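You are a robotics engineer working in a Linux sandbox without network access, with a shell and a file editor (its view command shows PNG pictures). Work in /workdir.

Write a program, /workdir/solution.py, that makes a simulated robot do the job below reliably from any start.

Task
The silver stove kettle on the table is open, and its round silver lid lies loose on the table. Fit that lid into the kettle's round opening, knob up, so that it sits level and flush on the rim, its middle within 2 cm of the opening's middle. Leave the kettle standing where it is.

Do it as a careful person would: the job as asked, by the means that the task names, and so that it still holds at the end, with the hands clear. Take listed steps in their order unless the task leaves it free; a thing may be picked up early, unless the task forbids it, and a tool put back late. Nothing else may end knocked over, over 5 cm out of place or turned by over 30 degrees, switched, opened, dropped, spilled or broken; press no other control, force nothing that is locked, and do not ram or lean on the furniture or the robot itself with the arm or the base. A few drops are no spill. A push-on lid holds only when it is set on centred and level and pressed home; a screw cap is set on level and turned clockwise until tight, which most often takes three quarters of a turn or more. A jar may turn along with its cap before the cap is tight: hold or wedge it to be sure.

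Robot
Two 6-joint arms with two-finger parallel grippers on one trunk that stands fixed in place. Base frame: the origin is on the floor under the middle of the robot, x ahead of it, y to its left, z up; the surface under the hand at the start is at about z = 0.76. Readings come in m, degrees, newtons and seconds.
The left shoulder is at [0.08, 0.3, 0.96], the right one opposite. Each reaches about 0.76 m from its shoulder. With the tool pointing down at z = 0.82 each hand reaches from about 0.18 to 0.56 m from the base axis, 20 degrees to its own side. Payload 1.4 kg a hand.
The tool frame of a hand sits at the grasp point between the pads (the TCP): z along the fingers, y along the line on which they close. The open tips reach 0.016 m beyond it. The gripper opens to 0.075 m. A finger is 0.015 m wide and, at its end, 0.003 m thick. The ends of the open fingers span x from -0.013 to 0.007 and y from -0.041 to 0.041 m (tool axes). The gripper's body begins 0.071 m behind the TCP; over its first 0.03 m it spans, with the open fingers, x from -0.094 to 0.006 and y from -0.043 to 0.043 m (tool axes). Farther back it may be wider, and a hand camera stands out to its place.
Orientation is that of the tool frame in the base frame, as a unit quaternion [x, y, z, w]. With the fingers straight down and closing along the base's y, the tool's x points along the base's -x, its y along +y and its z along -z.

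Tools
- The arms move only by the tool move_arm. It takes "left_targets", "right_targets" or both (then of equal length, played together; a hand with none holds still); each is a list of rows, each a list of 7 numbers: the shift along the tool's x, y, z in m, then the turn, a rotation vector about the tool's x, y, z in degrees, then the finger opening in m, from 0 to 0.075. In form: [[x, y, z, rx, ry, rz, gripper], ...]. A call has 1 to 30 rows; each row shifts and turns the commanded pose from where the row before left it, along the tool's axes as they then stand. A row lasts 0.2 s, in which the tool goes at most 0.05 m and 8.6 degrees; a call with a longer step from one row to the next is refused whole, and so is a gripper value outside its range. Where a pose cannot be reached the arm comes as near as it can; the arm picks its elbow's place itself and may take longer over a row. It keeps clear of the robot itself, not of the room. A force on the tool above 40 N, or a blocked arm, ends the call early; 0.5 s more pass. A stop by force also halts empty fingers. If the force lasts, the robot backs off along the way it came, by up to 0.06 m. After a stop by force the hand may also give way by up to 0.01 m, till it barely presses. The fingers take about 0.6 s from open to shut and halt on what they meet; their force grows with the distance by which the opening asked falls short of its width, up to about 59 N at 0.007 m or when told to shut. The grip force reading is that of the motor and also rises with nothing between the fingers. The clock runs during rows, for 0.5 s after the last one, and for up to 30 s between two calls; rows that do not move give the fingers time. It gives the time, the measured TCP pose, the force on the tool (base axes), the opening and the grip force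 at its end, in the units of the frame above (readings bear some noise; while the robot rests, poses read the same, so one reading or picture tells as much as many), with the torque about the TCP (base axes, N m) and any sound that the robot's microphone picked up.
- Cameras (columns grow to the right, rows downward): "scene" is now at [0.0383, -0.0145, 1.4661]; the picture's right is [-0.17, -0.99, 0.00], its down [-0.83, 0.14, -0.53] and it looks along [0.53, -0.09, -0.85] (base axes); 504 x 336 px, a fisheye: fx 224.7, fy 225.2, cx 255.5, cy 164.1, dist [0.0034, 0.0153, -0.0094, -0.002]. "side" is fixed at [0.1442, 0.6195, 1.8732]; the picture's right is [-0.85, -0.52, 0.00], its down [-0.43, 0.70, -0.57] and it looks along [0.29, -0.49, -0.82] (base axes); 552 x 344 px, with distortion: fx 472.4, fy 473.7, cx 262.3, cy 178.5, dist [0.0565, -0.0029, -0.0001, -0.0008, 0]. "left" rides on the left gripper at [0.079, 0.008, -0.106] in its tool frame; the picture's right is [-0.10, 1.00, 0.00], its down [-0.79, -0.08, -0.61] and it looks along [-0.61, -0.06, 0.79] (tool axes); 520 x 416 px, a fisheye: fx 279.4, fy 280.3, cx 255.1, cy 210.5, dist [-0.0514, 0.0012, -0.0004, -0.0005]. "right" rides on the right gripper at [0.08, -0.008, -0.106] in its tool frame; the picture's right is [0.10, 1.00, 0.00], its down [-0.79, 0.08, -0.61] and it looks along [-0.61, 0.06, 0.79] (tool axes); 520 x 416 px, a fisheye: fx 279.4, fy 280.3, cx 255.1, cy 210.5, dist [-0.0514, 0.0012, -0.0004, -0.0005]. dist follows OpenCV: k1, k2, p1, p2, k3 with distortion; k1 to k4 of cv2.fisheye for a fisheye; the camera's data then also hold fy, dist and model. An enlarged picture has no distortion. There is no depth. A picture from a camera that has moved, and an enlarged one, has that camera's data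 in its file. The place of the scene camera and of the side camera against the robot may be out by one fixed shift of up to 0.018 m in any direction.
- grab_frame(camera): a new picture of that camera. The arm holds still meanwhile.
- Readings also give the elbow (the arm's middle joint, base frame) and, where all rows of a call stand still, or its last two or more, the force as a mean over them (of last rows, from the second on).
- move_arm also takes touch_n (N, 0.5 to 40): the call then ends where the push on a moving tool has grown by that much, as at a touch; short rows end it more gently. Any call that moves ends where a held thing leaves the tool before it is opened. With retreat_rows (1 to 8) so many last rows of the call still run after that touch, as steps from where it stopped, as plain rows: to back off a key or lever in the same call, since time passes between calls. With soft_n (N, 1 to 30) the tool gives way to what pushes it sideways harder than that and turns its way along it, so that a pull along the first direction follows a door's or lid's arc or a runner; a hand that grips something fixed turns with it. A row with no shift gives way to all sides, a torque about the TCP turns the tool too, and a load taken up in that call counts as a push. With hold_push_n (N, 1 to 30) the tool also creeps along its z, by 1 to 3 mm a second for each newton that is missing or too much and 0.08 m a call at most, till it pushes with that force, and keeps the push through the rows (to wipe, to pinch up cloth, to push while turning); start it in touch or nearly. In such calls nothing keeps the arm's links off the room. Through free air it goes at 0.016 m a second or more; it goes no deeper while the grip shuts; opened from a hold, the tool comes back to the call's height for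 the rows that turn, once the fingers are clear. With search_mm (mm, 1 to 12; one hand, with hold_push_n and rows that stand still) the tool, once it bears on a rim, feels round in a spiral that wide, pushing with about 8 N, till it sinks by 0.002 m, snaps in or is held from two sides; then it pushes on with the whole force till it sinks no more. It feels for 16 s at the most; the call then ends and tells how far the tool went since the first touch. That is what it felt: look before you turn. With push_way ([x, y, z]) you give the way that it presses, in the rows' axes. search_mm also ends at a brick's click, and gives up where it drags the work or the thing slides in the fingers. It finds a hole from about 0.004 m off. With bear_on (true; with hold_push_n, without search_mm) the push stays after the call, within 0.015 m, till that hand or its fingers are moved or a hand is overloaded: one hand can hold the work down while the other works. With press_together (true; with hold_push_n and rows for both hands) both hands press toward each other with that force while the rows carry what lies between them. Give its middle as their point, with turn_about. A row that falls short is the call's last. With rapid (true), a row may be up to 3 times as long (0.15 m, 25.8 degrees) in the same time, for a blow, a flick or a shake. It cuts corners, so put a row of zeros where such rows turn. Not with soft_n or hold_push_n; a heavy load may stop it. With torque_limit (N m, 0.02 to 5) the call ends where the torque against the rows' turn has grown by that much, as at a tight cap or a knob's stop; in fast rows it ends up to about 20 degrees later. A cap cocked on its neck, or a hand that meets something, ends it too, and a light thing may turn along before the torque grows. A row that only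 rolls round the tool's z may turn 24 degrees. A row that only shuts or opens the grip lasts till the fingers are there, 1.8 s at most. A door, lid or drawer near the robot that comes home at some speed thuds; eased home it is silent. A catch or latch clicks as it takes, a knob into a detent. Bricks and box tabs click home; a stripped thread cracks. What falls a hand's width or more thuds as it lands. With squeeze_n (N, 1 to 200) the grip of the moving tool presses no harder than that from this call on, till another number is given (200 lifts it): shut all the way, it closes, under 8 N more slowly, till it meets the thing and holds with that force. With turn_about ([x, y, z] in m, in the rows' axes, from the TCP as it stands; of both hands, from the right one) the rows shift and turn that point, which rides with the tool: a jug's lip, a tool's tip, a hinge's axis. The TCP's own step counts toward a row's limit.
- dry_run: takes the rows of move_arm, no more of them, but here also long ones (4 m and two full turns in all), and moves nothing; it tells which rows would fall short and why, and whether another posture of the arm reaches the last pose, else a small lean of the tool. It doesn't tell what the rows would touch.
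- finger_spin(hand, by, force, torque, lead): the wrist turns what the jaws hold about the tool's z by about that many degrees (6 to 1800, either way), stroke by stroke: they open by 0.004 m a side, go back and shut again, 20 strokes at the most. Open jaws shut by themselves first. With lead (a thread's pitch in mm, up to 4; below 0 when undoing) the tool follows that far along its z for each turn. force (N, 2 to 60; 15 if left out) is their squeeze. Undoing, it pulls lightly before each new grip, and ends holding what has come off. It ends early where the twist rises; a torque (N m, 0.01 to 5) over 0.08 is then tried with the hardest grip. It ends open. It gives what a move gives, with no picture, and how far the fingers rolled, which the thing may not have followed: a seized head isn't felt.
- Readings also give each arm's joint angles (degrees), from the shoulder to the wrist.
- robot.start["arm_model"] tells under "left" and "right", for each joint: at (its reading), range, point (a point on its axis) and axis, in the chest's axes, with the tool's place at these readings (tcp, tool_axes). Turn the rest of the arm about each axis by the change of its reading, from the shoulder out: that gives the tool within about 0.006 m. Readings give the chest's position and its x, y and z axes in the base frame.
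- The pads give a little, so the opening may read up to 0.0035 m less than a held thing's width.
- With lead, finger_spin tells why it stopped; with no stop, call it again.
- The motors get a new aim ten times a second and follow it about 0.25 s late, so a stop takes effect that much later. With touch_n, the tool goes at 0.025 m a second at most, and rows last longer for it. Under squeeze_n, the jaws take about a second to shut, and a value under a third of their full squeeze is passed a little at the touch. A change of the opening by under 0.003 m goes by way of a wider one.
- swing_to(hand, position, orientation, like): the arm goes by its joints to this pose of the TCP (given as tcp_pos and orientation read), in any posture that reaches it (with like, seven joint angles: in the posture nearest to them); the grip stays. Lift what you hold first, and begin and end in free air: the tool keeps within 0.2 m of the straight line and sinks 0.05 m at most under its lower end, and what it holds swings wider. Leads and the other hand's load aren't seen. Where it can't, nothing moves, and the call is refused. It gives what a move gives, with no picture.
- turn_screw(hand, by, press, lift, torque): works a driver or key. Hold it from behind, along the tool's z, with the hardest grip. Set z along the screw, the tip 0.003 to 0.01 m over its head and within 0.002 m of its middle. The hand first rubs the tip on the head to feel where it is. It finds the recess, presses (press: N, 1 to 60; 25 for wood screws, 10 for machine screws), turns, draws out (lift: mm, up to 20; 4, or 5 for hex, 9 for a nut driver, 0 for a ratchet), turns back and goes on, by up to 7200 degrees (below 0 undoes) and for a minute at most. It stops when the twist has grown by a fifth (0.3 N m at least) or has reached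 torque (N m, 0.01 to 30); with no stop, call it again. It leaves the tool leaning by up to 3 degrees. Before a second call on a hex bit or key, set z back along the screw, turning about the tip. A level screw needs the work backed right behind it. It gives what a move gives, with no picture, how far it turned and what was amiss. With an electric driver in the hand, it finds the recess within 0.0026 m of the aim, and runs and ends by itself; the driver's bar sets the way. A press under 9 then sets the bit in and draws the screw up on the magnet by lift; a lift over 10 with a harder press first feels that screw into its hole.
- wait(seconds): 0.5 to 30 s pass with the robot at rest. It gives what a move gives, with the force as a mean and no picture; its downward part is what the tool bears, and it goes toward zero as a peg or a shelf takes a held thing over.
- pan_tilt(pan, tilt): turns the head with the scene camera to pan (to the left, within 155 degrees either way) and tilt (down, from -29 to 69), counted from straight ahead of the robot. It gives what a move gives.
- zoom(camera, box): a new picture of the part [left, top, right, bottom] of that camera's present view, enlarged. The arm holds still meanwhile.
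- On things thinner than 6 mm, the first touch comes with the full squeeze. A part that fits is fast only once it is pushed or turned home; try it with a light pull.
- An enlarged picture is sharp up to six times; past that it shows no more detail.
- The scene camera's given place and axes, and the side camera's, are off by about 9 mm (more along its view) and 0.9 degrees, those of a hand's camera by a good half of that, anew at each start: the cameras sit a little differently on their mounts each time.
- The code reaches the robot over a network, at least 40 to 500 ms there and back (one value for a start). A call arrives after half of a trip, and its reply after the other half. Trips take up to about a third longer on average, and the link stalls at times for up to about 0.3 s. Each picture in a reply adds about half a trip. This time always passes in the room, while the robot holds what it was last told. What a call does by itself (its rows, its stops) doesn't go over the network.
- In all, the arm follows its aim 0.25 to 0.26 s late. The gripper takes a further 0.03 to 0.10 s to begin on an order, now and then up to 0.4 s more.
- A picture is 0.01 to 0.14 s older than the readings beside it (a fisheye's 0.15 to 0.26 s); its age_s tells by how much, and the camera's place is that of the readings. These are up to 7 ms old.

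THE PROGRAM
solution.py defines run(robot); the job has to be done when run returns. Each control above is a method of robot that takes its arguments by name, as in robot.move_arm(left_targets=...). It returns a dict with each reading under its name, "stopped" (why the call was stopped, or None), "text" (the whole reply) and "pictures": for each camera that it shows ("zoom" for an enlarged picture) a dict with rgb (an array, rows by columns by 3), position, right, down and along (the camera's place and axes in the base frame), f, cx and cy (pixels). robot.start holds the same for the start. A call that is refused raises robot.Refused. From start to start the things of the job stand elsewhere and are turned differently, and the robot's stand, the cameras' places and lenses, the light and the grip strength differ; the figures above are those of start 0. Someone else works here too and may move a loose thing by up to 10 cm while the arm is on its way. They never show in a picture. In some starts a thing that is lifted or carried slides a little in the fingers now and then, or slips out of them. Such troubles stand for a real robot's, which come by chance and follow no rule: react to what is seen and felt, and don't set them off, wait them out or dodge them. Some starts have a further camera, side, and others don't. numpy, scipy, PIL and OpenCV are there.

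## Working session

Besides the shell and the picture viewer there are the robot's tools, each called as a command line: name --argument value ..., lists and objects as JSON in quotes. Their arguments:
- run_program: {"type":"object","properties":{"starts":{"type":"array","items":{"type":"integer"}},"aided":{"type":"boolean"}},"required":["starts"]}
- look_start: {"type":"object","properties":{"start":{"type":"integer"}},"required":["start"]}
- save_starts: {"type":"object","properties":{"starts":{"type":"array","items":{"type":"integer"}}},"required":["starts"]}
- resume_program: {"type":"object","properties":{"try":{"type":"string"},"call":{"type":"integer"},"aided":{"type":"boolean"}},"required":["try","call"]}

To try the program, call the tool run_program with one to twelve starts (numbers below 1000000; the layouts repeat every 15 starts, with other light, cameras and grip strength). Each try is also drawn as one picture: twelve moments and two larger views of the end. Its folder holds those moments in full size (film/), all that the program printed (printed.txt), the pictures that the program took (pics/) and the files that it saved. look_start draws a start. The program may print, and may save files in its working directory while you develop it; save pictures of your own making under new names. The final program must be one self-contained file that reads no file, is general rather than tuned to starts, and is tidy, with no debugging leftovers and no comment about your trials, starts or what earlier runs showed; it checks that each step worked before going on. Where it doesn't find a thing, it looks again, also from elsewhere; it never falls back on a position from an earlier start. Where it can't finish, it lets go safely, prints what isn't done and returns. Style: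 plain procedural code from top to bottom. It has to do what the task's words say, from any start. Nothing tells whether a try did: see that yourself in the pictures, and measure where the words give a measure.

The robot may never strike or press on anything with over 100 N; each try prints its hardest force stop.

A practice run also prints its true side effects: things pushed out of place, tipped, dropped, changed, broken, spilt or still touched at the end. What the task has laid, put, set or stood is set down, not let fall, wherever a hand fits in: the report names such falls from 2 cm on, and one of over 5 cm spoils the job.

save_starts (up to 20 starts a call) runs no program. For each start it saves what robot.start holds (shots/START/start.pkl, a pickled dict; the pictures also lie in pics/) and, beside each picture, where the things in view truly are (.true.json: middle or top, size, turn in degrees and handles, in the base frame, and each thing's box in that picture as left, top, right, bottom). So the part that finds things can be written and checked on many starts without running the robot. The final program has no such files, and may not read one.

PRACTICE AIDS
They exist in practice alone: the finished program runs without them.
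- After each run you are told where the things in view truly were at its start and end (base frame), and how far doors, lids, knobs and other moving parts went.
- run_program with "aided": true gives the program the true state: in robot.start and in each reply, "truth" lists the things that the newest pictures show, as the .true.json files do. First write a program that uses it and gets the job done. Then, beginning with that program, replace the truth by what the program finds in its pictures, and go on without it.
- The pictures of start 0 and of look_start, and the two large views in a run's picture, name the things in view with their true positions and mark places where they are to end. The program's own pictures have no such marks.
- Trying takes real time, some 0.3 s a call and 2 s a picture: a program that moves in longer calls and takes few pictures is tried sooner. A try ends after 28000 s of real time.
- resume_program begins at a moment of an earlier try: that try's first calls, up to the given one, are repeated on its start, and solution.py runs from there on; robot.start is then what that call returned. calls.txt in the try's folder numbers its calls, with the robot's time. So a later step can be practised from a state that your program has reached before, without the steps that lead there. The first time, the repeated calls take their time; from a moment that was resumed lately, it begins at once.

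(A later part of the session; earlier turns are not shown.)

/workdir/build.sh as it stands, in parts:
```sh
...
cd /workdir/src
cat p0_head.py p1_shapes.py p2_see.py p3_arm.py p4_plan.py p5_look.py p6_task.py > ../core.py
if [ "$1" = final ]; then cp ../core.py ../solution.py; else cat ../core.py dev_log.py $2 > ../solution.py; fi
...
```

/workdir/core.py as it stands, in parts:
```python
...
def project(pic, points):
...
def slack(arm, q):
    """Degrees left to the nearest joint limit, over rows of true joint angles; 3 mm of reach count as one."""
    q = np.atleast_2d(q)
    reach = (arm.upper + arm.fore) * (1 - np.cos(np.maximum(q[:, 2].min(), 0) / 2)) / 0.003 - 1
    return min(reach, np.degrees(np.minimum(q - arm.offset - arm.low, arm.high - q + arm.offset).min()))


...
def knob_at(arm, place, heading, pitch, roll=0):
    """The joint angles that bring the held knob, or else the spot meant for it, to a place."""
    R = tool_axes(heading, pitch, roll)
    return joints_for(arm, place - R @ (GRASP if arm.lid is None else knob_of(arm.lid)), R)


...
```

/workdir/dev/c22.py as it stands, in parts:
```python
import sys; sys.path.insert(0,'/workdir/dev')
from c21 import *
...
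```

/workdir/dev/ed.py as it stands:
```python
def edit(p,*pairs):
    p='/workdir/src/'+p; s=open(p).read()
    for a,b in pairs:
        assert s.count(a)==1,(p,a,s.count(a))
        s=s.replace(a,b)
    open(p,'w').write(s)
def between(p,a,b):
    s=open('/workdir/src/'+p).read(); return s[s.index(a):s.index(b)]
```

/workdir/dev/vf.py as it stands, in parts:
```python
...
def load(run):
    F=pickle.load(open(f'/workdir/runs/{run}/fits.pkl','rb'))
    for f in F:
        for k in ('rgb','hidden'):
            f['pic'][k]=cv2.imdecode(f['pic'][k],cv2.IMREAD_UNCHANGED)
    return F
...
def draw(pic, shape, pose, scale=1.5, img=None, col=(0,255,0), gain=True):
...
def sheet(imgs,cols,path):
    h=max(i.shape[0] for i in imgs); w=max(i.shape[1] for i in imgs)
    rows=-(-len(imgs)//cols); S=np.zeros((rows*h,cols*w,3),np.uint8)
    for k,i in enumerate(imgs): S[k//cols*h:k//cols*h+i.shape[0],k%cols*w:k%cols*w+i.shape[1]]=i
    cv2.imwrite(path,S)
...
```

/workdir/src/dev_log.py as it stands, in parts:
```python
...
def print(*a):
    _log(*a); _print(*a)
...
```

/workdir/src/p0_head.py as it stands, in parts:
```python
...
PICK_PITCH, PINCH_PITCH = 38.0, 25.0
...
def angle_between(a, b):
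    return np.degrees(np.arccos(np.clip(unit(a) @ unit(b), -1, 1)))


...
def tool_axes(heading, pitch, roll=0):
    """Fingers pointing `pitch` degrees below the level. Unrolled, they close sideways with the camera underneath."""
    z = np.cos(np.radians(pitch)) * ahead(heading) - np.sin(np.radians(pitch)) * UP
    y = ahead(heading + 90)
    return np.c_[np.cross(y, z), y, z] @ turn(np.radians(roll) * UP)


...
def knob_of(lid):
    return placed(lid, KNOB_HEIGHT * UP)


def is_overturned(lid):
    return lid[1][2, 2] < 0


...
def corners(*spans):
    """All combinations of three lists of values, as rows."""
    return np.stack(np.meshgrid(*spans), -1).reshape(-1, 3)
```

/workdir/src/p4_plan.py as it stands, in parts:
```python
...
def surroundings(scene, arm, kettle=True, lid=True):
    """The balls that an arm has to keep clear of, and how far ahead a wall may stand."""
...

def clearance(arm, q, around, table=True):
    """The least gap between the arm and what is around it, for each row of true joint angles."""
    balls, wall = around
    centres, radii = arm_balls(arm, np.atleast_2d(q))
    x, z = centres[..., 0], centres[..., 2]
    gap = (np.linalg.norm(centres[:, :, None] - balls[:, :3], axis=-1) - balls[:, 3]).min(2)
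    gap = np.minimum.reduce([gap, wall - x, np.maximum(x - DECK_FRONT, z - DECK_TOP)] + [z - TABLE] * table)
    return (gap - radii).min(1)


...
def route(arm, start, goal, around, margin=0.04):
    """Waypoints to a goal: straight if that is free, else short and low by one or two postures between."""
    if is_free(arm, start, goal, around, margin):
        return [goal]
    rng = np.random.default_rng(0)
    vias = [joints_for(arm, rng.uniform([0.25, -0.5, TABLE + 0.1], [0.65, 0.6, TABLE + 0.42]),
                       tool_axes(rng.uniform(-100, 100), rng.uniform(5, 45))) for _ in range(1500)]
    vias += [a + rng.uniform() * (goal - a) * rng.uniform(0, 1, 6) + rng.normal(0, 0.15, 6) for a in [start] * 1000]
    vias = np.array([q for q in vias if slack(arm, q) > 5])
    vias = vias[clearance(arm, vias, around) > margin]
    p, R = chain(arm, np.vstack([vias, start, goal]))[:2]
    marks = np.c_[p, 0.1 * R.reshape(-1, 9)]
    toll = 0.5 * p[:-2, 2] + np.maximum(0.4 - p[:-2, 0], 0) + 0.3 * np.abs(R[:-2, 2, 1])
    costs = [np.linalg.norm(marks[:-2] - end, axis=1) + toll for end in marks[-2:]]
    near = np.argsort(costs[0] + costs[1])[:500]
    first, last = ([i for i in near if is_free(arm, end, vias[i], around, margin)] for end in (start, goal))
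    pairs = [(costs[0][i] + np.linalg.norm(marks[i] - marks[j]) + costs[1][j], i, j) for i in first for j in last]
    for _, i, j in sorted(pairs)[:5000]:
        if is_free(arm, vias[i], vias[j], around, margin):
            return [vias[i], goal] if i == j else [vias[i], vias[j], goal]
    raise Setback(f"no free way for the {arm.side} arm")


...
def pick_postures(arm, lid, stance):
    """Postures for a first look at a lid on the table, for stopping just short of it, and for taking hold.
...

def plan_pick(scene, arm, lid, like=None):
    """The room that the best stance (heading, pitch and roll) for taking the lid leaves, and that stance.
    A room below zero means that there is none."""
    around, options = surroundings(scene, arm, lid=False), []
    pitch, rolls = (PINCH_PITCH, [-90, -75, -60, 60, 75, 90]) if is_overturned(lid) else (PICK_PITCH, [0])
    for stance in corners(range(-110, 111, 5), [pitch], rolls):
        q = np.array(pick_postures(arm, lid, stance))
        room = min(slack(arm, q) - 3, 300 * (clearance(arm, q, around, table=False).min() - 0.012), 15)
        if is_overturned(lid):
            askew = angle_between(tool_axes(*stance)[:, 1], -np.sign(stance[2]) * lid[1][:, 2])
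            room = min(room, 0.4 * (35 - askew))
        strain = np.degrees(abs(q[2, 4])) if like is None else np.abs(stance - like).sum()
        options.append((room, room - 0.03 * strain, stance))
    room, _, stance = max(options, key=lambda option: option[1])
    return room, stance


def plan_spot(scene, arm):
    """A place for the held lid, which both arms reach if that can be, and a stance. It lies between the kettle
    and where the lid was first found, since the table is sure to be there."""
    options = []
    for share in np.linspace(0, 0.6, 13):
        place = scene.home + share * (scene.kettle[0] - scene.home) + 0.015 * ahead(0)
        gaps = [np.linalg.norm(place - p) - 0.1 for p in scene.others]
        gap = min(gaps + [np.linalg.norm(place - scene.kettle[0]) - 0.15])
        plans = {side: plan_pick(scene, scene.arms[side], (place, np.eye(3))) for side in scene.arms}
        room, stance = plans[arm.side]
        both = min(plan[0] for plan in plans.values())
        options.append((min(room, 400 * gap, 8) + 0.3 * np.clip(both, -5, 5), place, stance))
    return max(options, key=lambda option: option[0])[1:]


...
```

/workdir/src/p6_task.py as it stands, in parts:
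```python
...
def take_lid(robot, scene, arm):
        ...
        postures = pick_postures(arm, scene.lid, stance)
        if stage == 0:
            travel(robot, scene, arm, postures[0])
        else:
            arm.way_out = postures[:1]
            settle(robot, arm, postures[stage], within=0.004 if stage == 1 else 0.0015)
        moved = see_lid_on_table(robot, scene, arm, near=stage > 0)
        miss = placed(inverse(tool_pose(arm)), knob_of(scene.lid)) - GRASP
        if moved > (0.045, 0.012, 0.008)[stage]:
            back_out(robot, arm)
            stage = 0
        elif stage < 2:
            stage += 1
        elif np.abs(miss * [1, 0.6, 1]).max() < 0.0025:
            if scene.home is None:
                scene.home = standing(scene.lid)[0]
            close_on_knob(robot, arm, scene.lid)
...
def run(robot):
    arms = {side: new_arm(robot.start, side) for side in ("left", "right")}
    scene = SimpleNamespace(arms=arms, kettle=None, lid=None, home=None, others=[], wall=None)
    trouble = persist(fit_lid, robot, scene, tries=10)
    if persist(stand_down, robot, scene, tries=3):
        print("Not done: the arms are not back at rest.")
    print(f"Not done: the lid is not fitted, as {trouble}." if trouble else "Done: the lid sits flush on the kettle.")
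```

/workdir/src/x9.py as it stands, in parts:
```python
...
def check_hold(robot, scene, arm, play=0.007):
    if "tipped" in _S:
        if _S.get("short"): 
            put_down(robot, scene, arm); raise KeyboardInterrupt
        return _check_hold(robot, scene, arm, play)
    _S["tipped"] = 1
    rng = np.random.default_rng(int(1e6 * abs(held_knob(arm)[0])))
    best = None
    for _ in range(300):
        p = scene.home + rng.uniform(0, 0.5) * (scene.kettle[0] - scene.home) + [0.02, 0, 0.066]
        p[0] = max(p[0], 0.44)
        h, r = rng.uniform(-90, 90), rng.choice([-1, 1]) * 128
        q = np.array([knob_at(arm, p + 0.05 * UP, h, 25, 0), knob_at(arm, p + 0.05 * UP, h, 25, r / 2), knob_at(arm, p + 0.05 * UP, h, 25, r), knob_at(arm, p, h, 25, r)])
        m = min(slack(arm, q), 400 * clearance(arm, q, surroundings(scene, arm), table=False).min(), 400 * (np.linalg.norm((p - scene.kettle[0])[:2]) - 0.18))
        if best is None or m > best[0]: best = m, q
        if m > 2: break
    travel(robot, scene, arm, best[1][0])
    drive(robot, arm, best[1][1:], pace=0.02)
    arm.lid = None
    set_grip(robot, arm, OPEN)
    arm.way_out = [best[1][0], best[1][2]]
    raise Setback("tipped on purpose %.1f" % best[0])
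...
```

```bash
cd /workdir && python3 - <<'E'
import sys; sys.path.insert(0,'/workdir/dev')
from ed import *
edit('p4_plan.py',
(between('p4_plan.py','def plan_pick','def plan_spot'),
'''def pick_room(arm, lid, stance, around):
    """How much room a stance (heading, pitch and roll) leaves for taking the lid; below zero it is too tight."""
    q = np.array(pick_postures(arm, lid, stance))
    room = min(slack(arm, q) - 3, 300 * (clearance(arm, q, around, table=False).min() - 0.012), 15)
    if is_overturned(lid):
        askew = angle_between(tool_axes(*stance)[:, 1], -np.sign(stance[2]) * lid[1][:, 2])
        room = min(room, 0.4 * (35 - askew))
    return room


def plan_pick(scene, arm, lid, like=None):
    """The room that the best stance for taking the lid leaves, and that stance."""
    around, options = surroundings(scene, arm, lid=False), []
    pitch, rolls = (PINCH_PITCH, [-90, -75, -60, 60, 75, 90]) if is_overturned(lid) else (PICK_PITCH, [0])
    for stance in corners(range(-110, 111, 5), [pitch], rolls):
        room, wrist = pick_room(arm, lid, stance, around), knob_at(arm, knob_of(lid), *stance)[4]
        strain = np.degrees(abs(wrist)) if like is None else np.abs(stance - like).sum()
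        options.append((room, room - 0.03 * strain, stance))
    room, _, stance = max(options, key=lambda option: option[1])
    return room, stance


'''))
edit('p6_task.py',
('''        if moved > (0.045, 0.012, 0.008)[stage]:''',
'''        room = pick_room(arm, scene.lid, stance, surroundings(scene, arm, lid=False))
        if moved > (0.045, 0.012, 0.008)[stage] or room < -2:'''),
('tries=10','tries=12'))
s=open('src/x9.py').read()
s=s.replace('[0.02, 0, 0.066]','[0.02, 0, 0.125]').replace('* 128','* 135').replace('h, 25, 0)','h, 10, 0)').replace('h, 25, r / 2)','h, 5, r / 2)').replace('h, 25, r)','h, -5, r)').replace('range(300)','range(1500)').replace('table=False','table=True')
open('src/x9.py','w').write(s)
E
./build.sh dev x9.py
```

```text
(no output)
```

run_program --starts '[0,1,2,4,5,6,7,11]' --aided true

```text
start 0: the program ran to its end; ended at 187 s after 79 calls; force stops 0; side effects: stove kettle lid was dropped, not set down; picture: runs/054_start0/film.png
truly, at the start (base frame, m): stove kettle lid middle [0.558, -0.102, 0.778], turned -11.0 degrees; stove kettle middle [0.62, 0.188, 0.872], turned -9.0 degrees; teapot lid middle [0.74, -0.091, 0.78], turned 90.0 degrees
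truly, at the end (base frame, m): stove kettle lid middle [0.602, -0.099, 0.78], turned 23.0 degrees; stove kettle middle [0.62, 0.188, 0.872], turned -9.0 degrees
Setback: tipped on purpose 1.6.
Setback: the left arm has no way to the lid.
Setback: the left arm has no way to the lid.
Setback: the left arm has no way to the lid.
Setback: the left arm has no way to the lid.
Not done: the lid is not fitted, as the left arm has no way to the lid.

start 1: the program ran to its end; ended at 179 s after 94 calls; force stops 0; side effects: none; picture: runs/054_start1/film.png
truly, at the start (base frame, m): stove kettle lid middle [0.399, -0.033, 0.778], turned 42.0 degrees; stove kettle middle [0.53, 0.203, 0.872], turned -32.0 degrees; teapot lid middle [0.64, -0.077, 0.78], turned 90.0 degrees
truly, at the end (base frame, m): stove kettle lid middle [0.543, 0.193, 0.897], turned 61.0 degrees; stove kettle middle [0.53, 0.203, 0.872], turned -32.0 degrees
Setback: the right arm stopped short (out of reach).
Done: the lid sits flush on the kettle.

start 2: the program ran to its end; ended at 184 s after 90 calls; force stops 0; side effects: none; picture: runs/054_start2/film.png
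truly, at the start (base frame, m): stove kettle lid middle [0.423, -0.201, 0.778], turned 3.0 degrees; stove kettle middle [0.588, 0.092, 0.872], turned -82.0 degrees; teapot lid middle [0.589, -0.24, 0.78], turned 90.0 degrees
truly, at the end (base frame, m): stove kettle lid middle [0.589, 0.076, 0.897], turned -40.0 degrees; stove kettle middle [0.588, 0.092, 0.872], turned -82.0 degrees; teapot lid middle [0.589, -0.24, 0.78], turned 90.0 degrees
Setback: the right arm stopped short (out of reach).
Done: the lid sits flush on the kettle.

start 4: the program ran to its end; ended at 305 s after 152 calls; force stops 0; side effects: none; picture: runs/054_start4/film.png
truly, at the start (base frame, m): stove kettle lid middle [0.42, -0.054, 0.778], turned 175.0 degrees; stove kettle middle [0.511, 0.164, 0.872], turned 167.0 degrees; teapot lid middle [0.594, -0.19, 0.78], turned 90.0 degrees
truly, at the end (base frame, m): stove kettle lid middle [0.495, 0.167, 0.897], turned -128.0 degrees; stove kettle middle [0.511, 0.164, 0.872], turned 167.0 degrees; teapot lid middle [0.594, -0.19, 0.78], turned 90.0 degrees
Setback: tipped on purpose -13.4.
Setback: the lid lay upside down.
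Done: the lid sits flush on the kettle.

start 5: the program ran to its end; ended at 153 s after 67 calls; force stops 0; side effects: none; picture: runs/054_start5/film.png
truly, at the start (base frame, m): stove kettle lid middle [0.464, -0.192, 0.778], turned -101.0 degrees; stove kettle middle [0.483, 0.089, 0.872], turned -110.0 degrees; teapot lid middle [0.721, -0.19, 0.78], turned 90.0 degrees
truly, at the end (base frame, m): stove kettle lid middle [0.427, -0.206, 0.78], turned 112.0 degrees; stove kettle middle [0.483, 0.089, 0.872], turned -110.0 degrees
Setback: tipped on purpose 2.7.
Setback: the left arm has no way to the lid.
Setback: the left arm has no way to the lid.
Setback: the left arm has no way to the lid.
Setback: the left arm has no way to the lid.
Not done: the lid is not fitted, as the left arm has no way to the lid.

start 6: the program ran to its end; ended at 266 s after 131 calls; force stops 0; side effects: none; picture: runs/054_start6/film.png
truly, at the start (base frame, m): stove kettle lid middle [0.589, -0.074, 0.778], turned 168.0 degrees; stove kettle middle [0.503, 0.262, 0.872], turned 108.0 degrees; teapot lid middle [0.74, -0.031, 0.78], turned 90.0 degrees
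truly, at the end (base frame, m): stove kettle lid middle [0.497, 0.278, 0.897], turned -148.0 degrees; stove kettle middle [0.503, 0.262, 0.872], turned 108.0 degrees
Setback: the lid slipped out of the fingers.
Setback: tipped on purpose 3.5.
Done: the lid sits flush on the kettle.

start 7: the program ran to its end; ended at 86 s after 31 calls; force stops 0; side effects: none; picture: runs/054_start7/film.png
truly, at the start (base frame, m): stove kettle lid middle [0.462, 0.064, 0.778], turned -87.0 degrees; stove kettle middle [0.46, 0.28, 0.872], turned 81.0 degrees
truly, at the end (base frame, m): stove kettle lid middle [0.517, 0.101, 0.778], turned 158.0 degrees; stove kettle middle [0.46, 0.28, 0.872], turned 81.0 degrees; teapot lid middle [0.69, 0.025, 0.78], turned 90.0 degrees
Setback: the left arm stopped short (out of reach).
Setback: the left arm stopped short (out of reach).
Setback: the left arm stopped short (out of reach).
Setback: the left arm stopped short (out of reach).
Setback: the left arm stopped short (out of reach).
Setback: the left arm stopped short (out of reach).
Setback: the left arm stopped short (out of reach).
Setback: the left arm stopped short (out of reach).
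Not done: the arms are not back at rest.
Not done: the lid is not fitted, as the left arm stopped short (out of reach).

start 11: the program ran to its end; ended at 201 s after 94 calls; force stops 0; side effects: none; picture: runs/054_start11/film.png
truly, at the start (base frame, m): stove kettle lid middle [0.506, 0.077, 0.778], turned 86.0 degrees; stove kettle middle [0.588, 0.283, 0.872], turned -175.0 degrees; teapot lid middle [0.64, 0.004, 0.78], turned 90.0 degrees
truly, at the end (base frame, m): stove kettle lid middle [0.57, 0.282, 0.897], turned 160.0 degrees; stove kettle middle [0.587, 0.283, 0.872], turned -175.0 degrees
Setback: tipped on purpose -9.3.
Done: the lid sits flush on the kettle.
```

```bash
cd /workdir && for s in 0 5; do grep "BELOW\| pick " runs/054_start$s/log.txt | head -4 | cut -c1-140; done; echo; sed 's/offset \[[^]]*\]//' runs/054_start4/log.txt | sed -n '/turn_over/,/upside down/p' | cut -c1-170; grep "LID_FROM_ABOVE\|BELOW" runs/054_start4/log.txt | cut -c1-120; echo;  sed -n '/ grip (0.0,)/,$p' runs/054_start7/log.txt | cut -c1-330 | head -9
```

```text
 96.1    fit#17 call 44 LID_FROM_BELOW 0.45 [269.9 288.3   0.1] [-0.   0.2  2.2]
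 96.1    fit#18 call 45 LID_FROM_BELOW 0.39 [-5.6  9.7 -0.5] [-0.   0.6 -0.6]
107.9    fit#25 call 49 LID_FROM_BELOW 0.55 [ 265.3 -164.8   -0.3] [ 0.   1.1 -0.4]
107.9    fit#26 call 50 LID_FROM_BELOW 0.69 [ 1.1  2.9 -0.4] [-0.   4.1  0.5]
 93.4    fit#18 call 44 LID_FROM_BELOW 0.58 [-124.7 -251.4    0.7] [  -0.2    0.7 -157.3]
 93.4    fit#19 call 45 LID_FROM_BELOW 0.61 [ 0.7 -0.9 -1.2] [-0.1  0.2  1.1]
 93.4  pick left room -0.3 [-45.  25. -60.] lid [ 416.  -222.3  795. ] downhill -155
 93.4  pick right room -8.5 [-15.  25.  90.] lid [ 416.  -222.3  795. ] downhill -155

 80.7 turn_over call 36
 94.2  grip (0.055,) 0.0552 0.0 (array([ 119.6, -186.1,    8. ]), 146)
 94.2  pick right room 4.7 [50. 25. 60.] lid [492.5 -36.9 795. ] downhill 143
 99.8    drive r 1 miss [ 0.6  4.  -6.3] F [-3.4, -1.1, 0.7]
 99.8    fit#18 call 39 LID_FROM_BELOW 0.64 [7.3 2.4 0.8] [1.  0.7 5.4]
 99.8  on table: moved 9 knob in tool [  68.2 -121.6   62. ]  [[0.518, -0.052, 0.768]]
103.8    drive r 1 miss [-8.3 -4.2  0. ] F [-0.2, 1.8, 1.8]
106.1    drive r 1 miss [-5.8 -1.  -5.5] F [-4.5, -1.2, 0.6]
107.4    drive r 1 miss [-2.6  3.4 -2.7] F [-2.0, -2.0, 2.1]
108.7    drive r 1 miss [-1.7 -0.6 -1.9] F [-3.0, -0.2, 1.5]
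111.6  grip (0.0, 45) 0.0131 38.2 (array([-157.9, -157.5,    7. ]), 155)
120.6    drive r 5 miss [ -7.    2.9 -13.4] F [1.0, -1.4, 1.9]
123.5    drive r 1 miss [ 1.8 -0.9  8.8] F [-3.1, 0.1, 4.8]
125.8  grip (0.055,) 0.0552 0.3 (array([-161.3, -201.5,   44. ]), 18)
127.7    drive r 1 miss [-2.3 -0.2  7.4] F [1.8, 2.3, -3.1]
130.2    drive r 1 miss [-1.4  2.  -8. ] F [-0.9, -1.0, -2.9]
130.2 Setback: the lid lay upside down.
 18.1    fit#3 call 10 LID_FROM_ABOVE 0.83 [-129.3  -79.6   -0.4] [0.  0.1 0. ]
 18.1    fit#4 call 11 LID_FROM_ABOVE 0.89 [-1.  -0.5  1.1] [0.1 0.6 0. ]
 80.7    fit#13 call 35 LID_FROM_ABOVE 0.32 [-33.3 -73.   -0.3] [ 0. -0.  0.]
 80.7    fit#15 call 35 LID_FROM_ABOVE 0.37 [  35.8 -220.4   -0.7] [ 0.1  0.1 -0. ]
 80.7    fit#16 call 35 LID_FROM_BELOW 0.61 [-47.8 -66.9   0.9] [  0.6   0.6 142.2]
 80.7    fit#17 call 36 LID_FROM_BELOW 0.63 [ 0.3 -0.  -1.1] [-0.  -0.   1.3]
 99.8    fit#18 call 39 LID_FROM_BELOW 0.64 [7.3 2.4 0.8] [1.  0.7 5.4]
136.8    fit#22 call 55 LID_FROM_ABOVE 0.87 [ -12.6 -119.5   -1.6] [-0.   0.1  0. ]
136.8    fit#23 call 56 LID_FROM_ABOVE 0.93 [-2.  -0.2  2.4] [ 0.2  0.6 -0. ]

 51.6  grip (0.0,) 0.0222 21.6 (array([-164.5, -163.6,   33. ]), 0)
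 54.0    drive l 1 miss [-1.3  2.  -7.5] F [0.3, 0.0, -2.9]
 60.7    drive l 2 miss [-2.1  0.1 -3.2] F [2.2, -2.5, -1.5]
 67.5    drive l 3 miss [  8.6   3.1 -48.9] F [-4.7, 3.0, 10.6]
 69.6 !! move_arm None ['left hand out of reach, approached as far as the arm can: row 1 (row 1: joint 4, 6 at its end (1 is at the shoulder); short by 0.0 m and 6.0 degrees)']
 69.6 Setback: the left arm stopped short (out of reach).
 69.6 fit_lid call 24
 71.9 !! move_arm None ['left hand out of reach, approached as far as the arm can: row 1 (row 1: joint 4, 6 at its end (1 is at the shoulder); short by 0.026 m and 1.0 degrees)']
 71.9 Setback: the left arm stopped short (out of reach).
```

```bash
cd /workdir && python3 - <<'E'
import sys
sys.path.insert(0,'/workdir/dev')
from vf import *
F=load('054_start0')
imgs=[]
for i in (17,25):
    f=F[i]; imgs.append(draw(f['pic'],C.LID_FROM_BELOW,f['pose'],1.1))
for i in (17,25):
    pic=F[i]['pic']; u,v=C.project(pic,np.array([0.61,-0.099,0.78])).astype(int)
    im=(255*(pic['rgb'][max(v-40,0):v+40,max(u-50,0):u+50,::-1]/255)**0.7).astype(np.uint8)
    imgs.append(cv2.resize(im,None,fx=4,fy=4,interpolation=cv2.INTER_CUBIC))
sheet(imgs,2,'/workdir/v/f.png')
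print(F[17]['truth']['stove kettle lid'])
E
grep "fit#1[0-9]\|fit#2[0-6]" runs/054_start0/log.txt | grep LID | cut -c1-110
```

```text
{'name': 'stove kettle lid', 'centre': [0.602, -0.099, 0.78], 'size': [0.098, 0.098, 0.037], 'yaw': 23.0, 'tilt': 146, 'foot_top_z': [0.735, 0.825], 'handles': [[0.598, -0.092, 0.768]]}
 54.1    fit#10 call 29 LID_FROM_SIDE 0.74 [-0.6 -1.2  0.8] [0.1 0.8 0. ]
 96.1    fit#14 call 44 LID_FROM_ABOVE 0.42 [ 195.3 -116.9   -0.5] [ 0.  0. -0.]
 96.1    fit#15 call 44 SMALL_LID 0.32 [  91.8 -138.3    0. ] [ 0.  0. -0.]
 96.1    fit#16 call 44 LID_FROM_ABOVE 0.37 [ 29.  139.4   0. ] [-0.  0. -0.]
 96.1    fit#17 call 44 LID_FROM_BELOW 0.45 [269.9 288.3   0.1] [-0.   0.2  2.2]
 96.1    fit#18 call 45 LID_FROM_BELOW 0.39 [-5.6  9.7 -0.5] [-0.   0.6 -0.6]
107.9    fit#22 call 49 LID_FROM_ABOVE 0.43 [ 195.4 -311.7   -1.5] [0.  0.1 0. ]
107.9    fit#23 call 49 SMALL_LID 0.37 [ 2.  -1.4 -0. ] [-0.  0.  0.]
107.9    fit#24 call 49 LID_FROM_ABOVE 0.28 [252.2 402.3   0.2] [-0.  0.  0.]
107.9    fit#25 call 49 LID_FROM_BELOW 0.55 [ 265.3 -164.8   -0.3] [ 0.   1.1 -0.4]
107.9    fit#26 call 50 LID_FROM_BELOW 0.69 [ 1.1  2.9 -0.4] [-0.   4.1  0.5]
```

View /workdir/v/f.png

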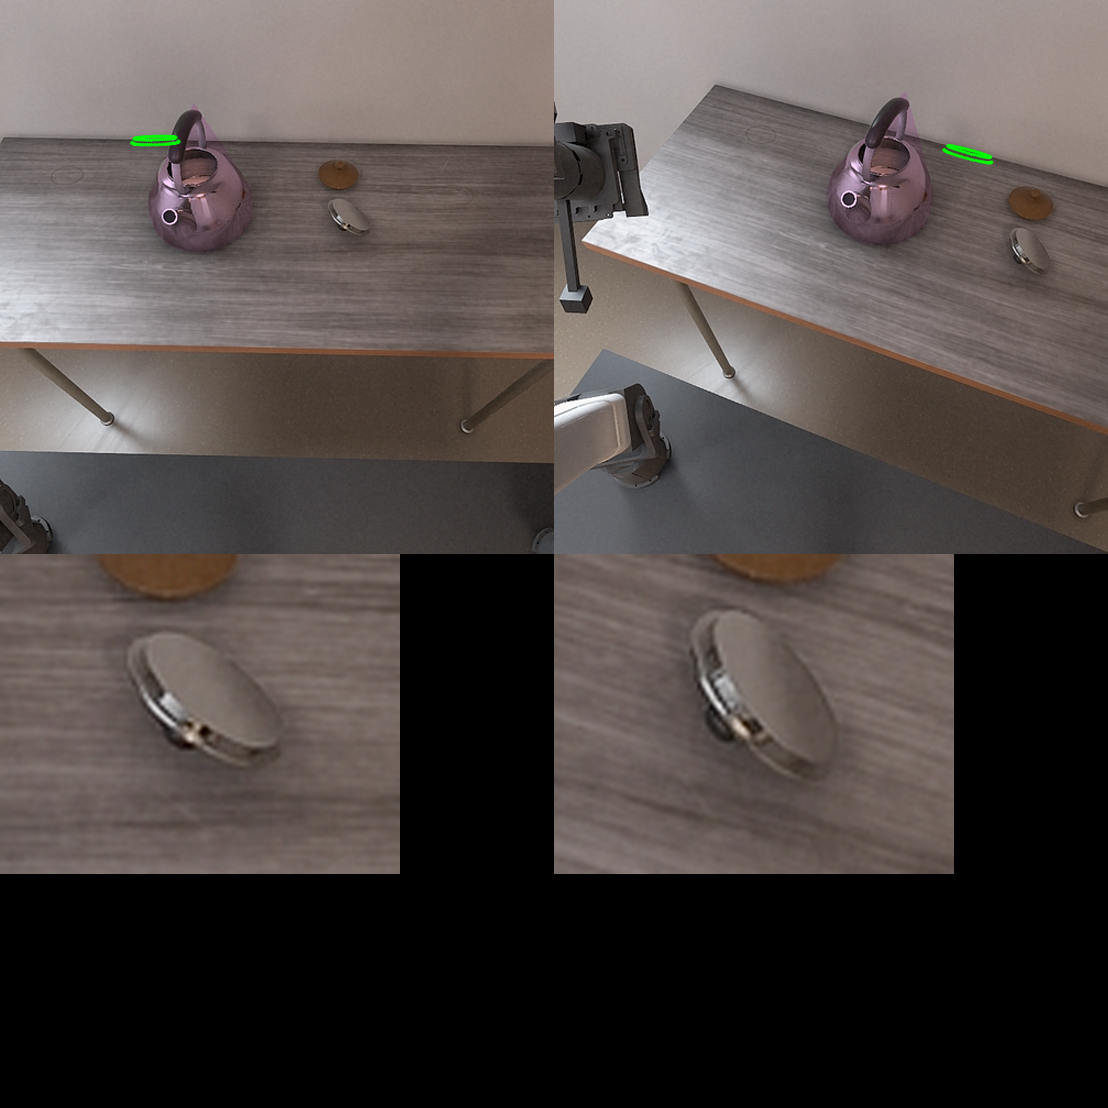

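```bash
cd /workdir; ls; wc -l src/*.py; cat build.sh
```

```text
build.sh
core.py
dev
geo.py
kin.py
lib.py
pics
reach.py
runs
sheet.py
shots
solution.py
src
src_v1
src_v2
src_v3
src_v4
start0
t2.py
t3.py
t_seat.py
v
   69 src/dev_log.py
   89 src/p0_head.py
  111 src/p1_shapes.py
  144 src/p2_see.py
  152 src/p3_arm.py
  181 src/p4_plan.py
  200 src/p5_look.py
  338 src/p6_task.py
   20 src/x1.py
   20 src/x2.py
   30 src/x3.py
   10 src/x4.py
    8 src/x5.py
   11 src/x6.py
    9 src/x7.py
   14 src/x8.py
   26 src/x9.py
 1432 total
#!/bin/sh
cd /workdir/src
cat p0_head.py p1_shapes.py p2_see.py p3_arm.py p4_plan.py p5_look.py p6_task.py > ../core.py
if [ "$1" = final ]; then cp ../core.py ../solution.py; else cat ../core.py dev_log.py $2 > ../solution.py; fi
cd ..; python3 -c "import solution"
```

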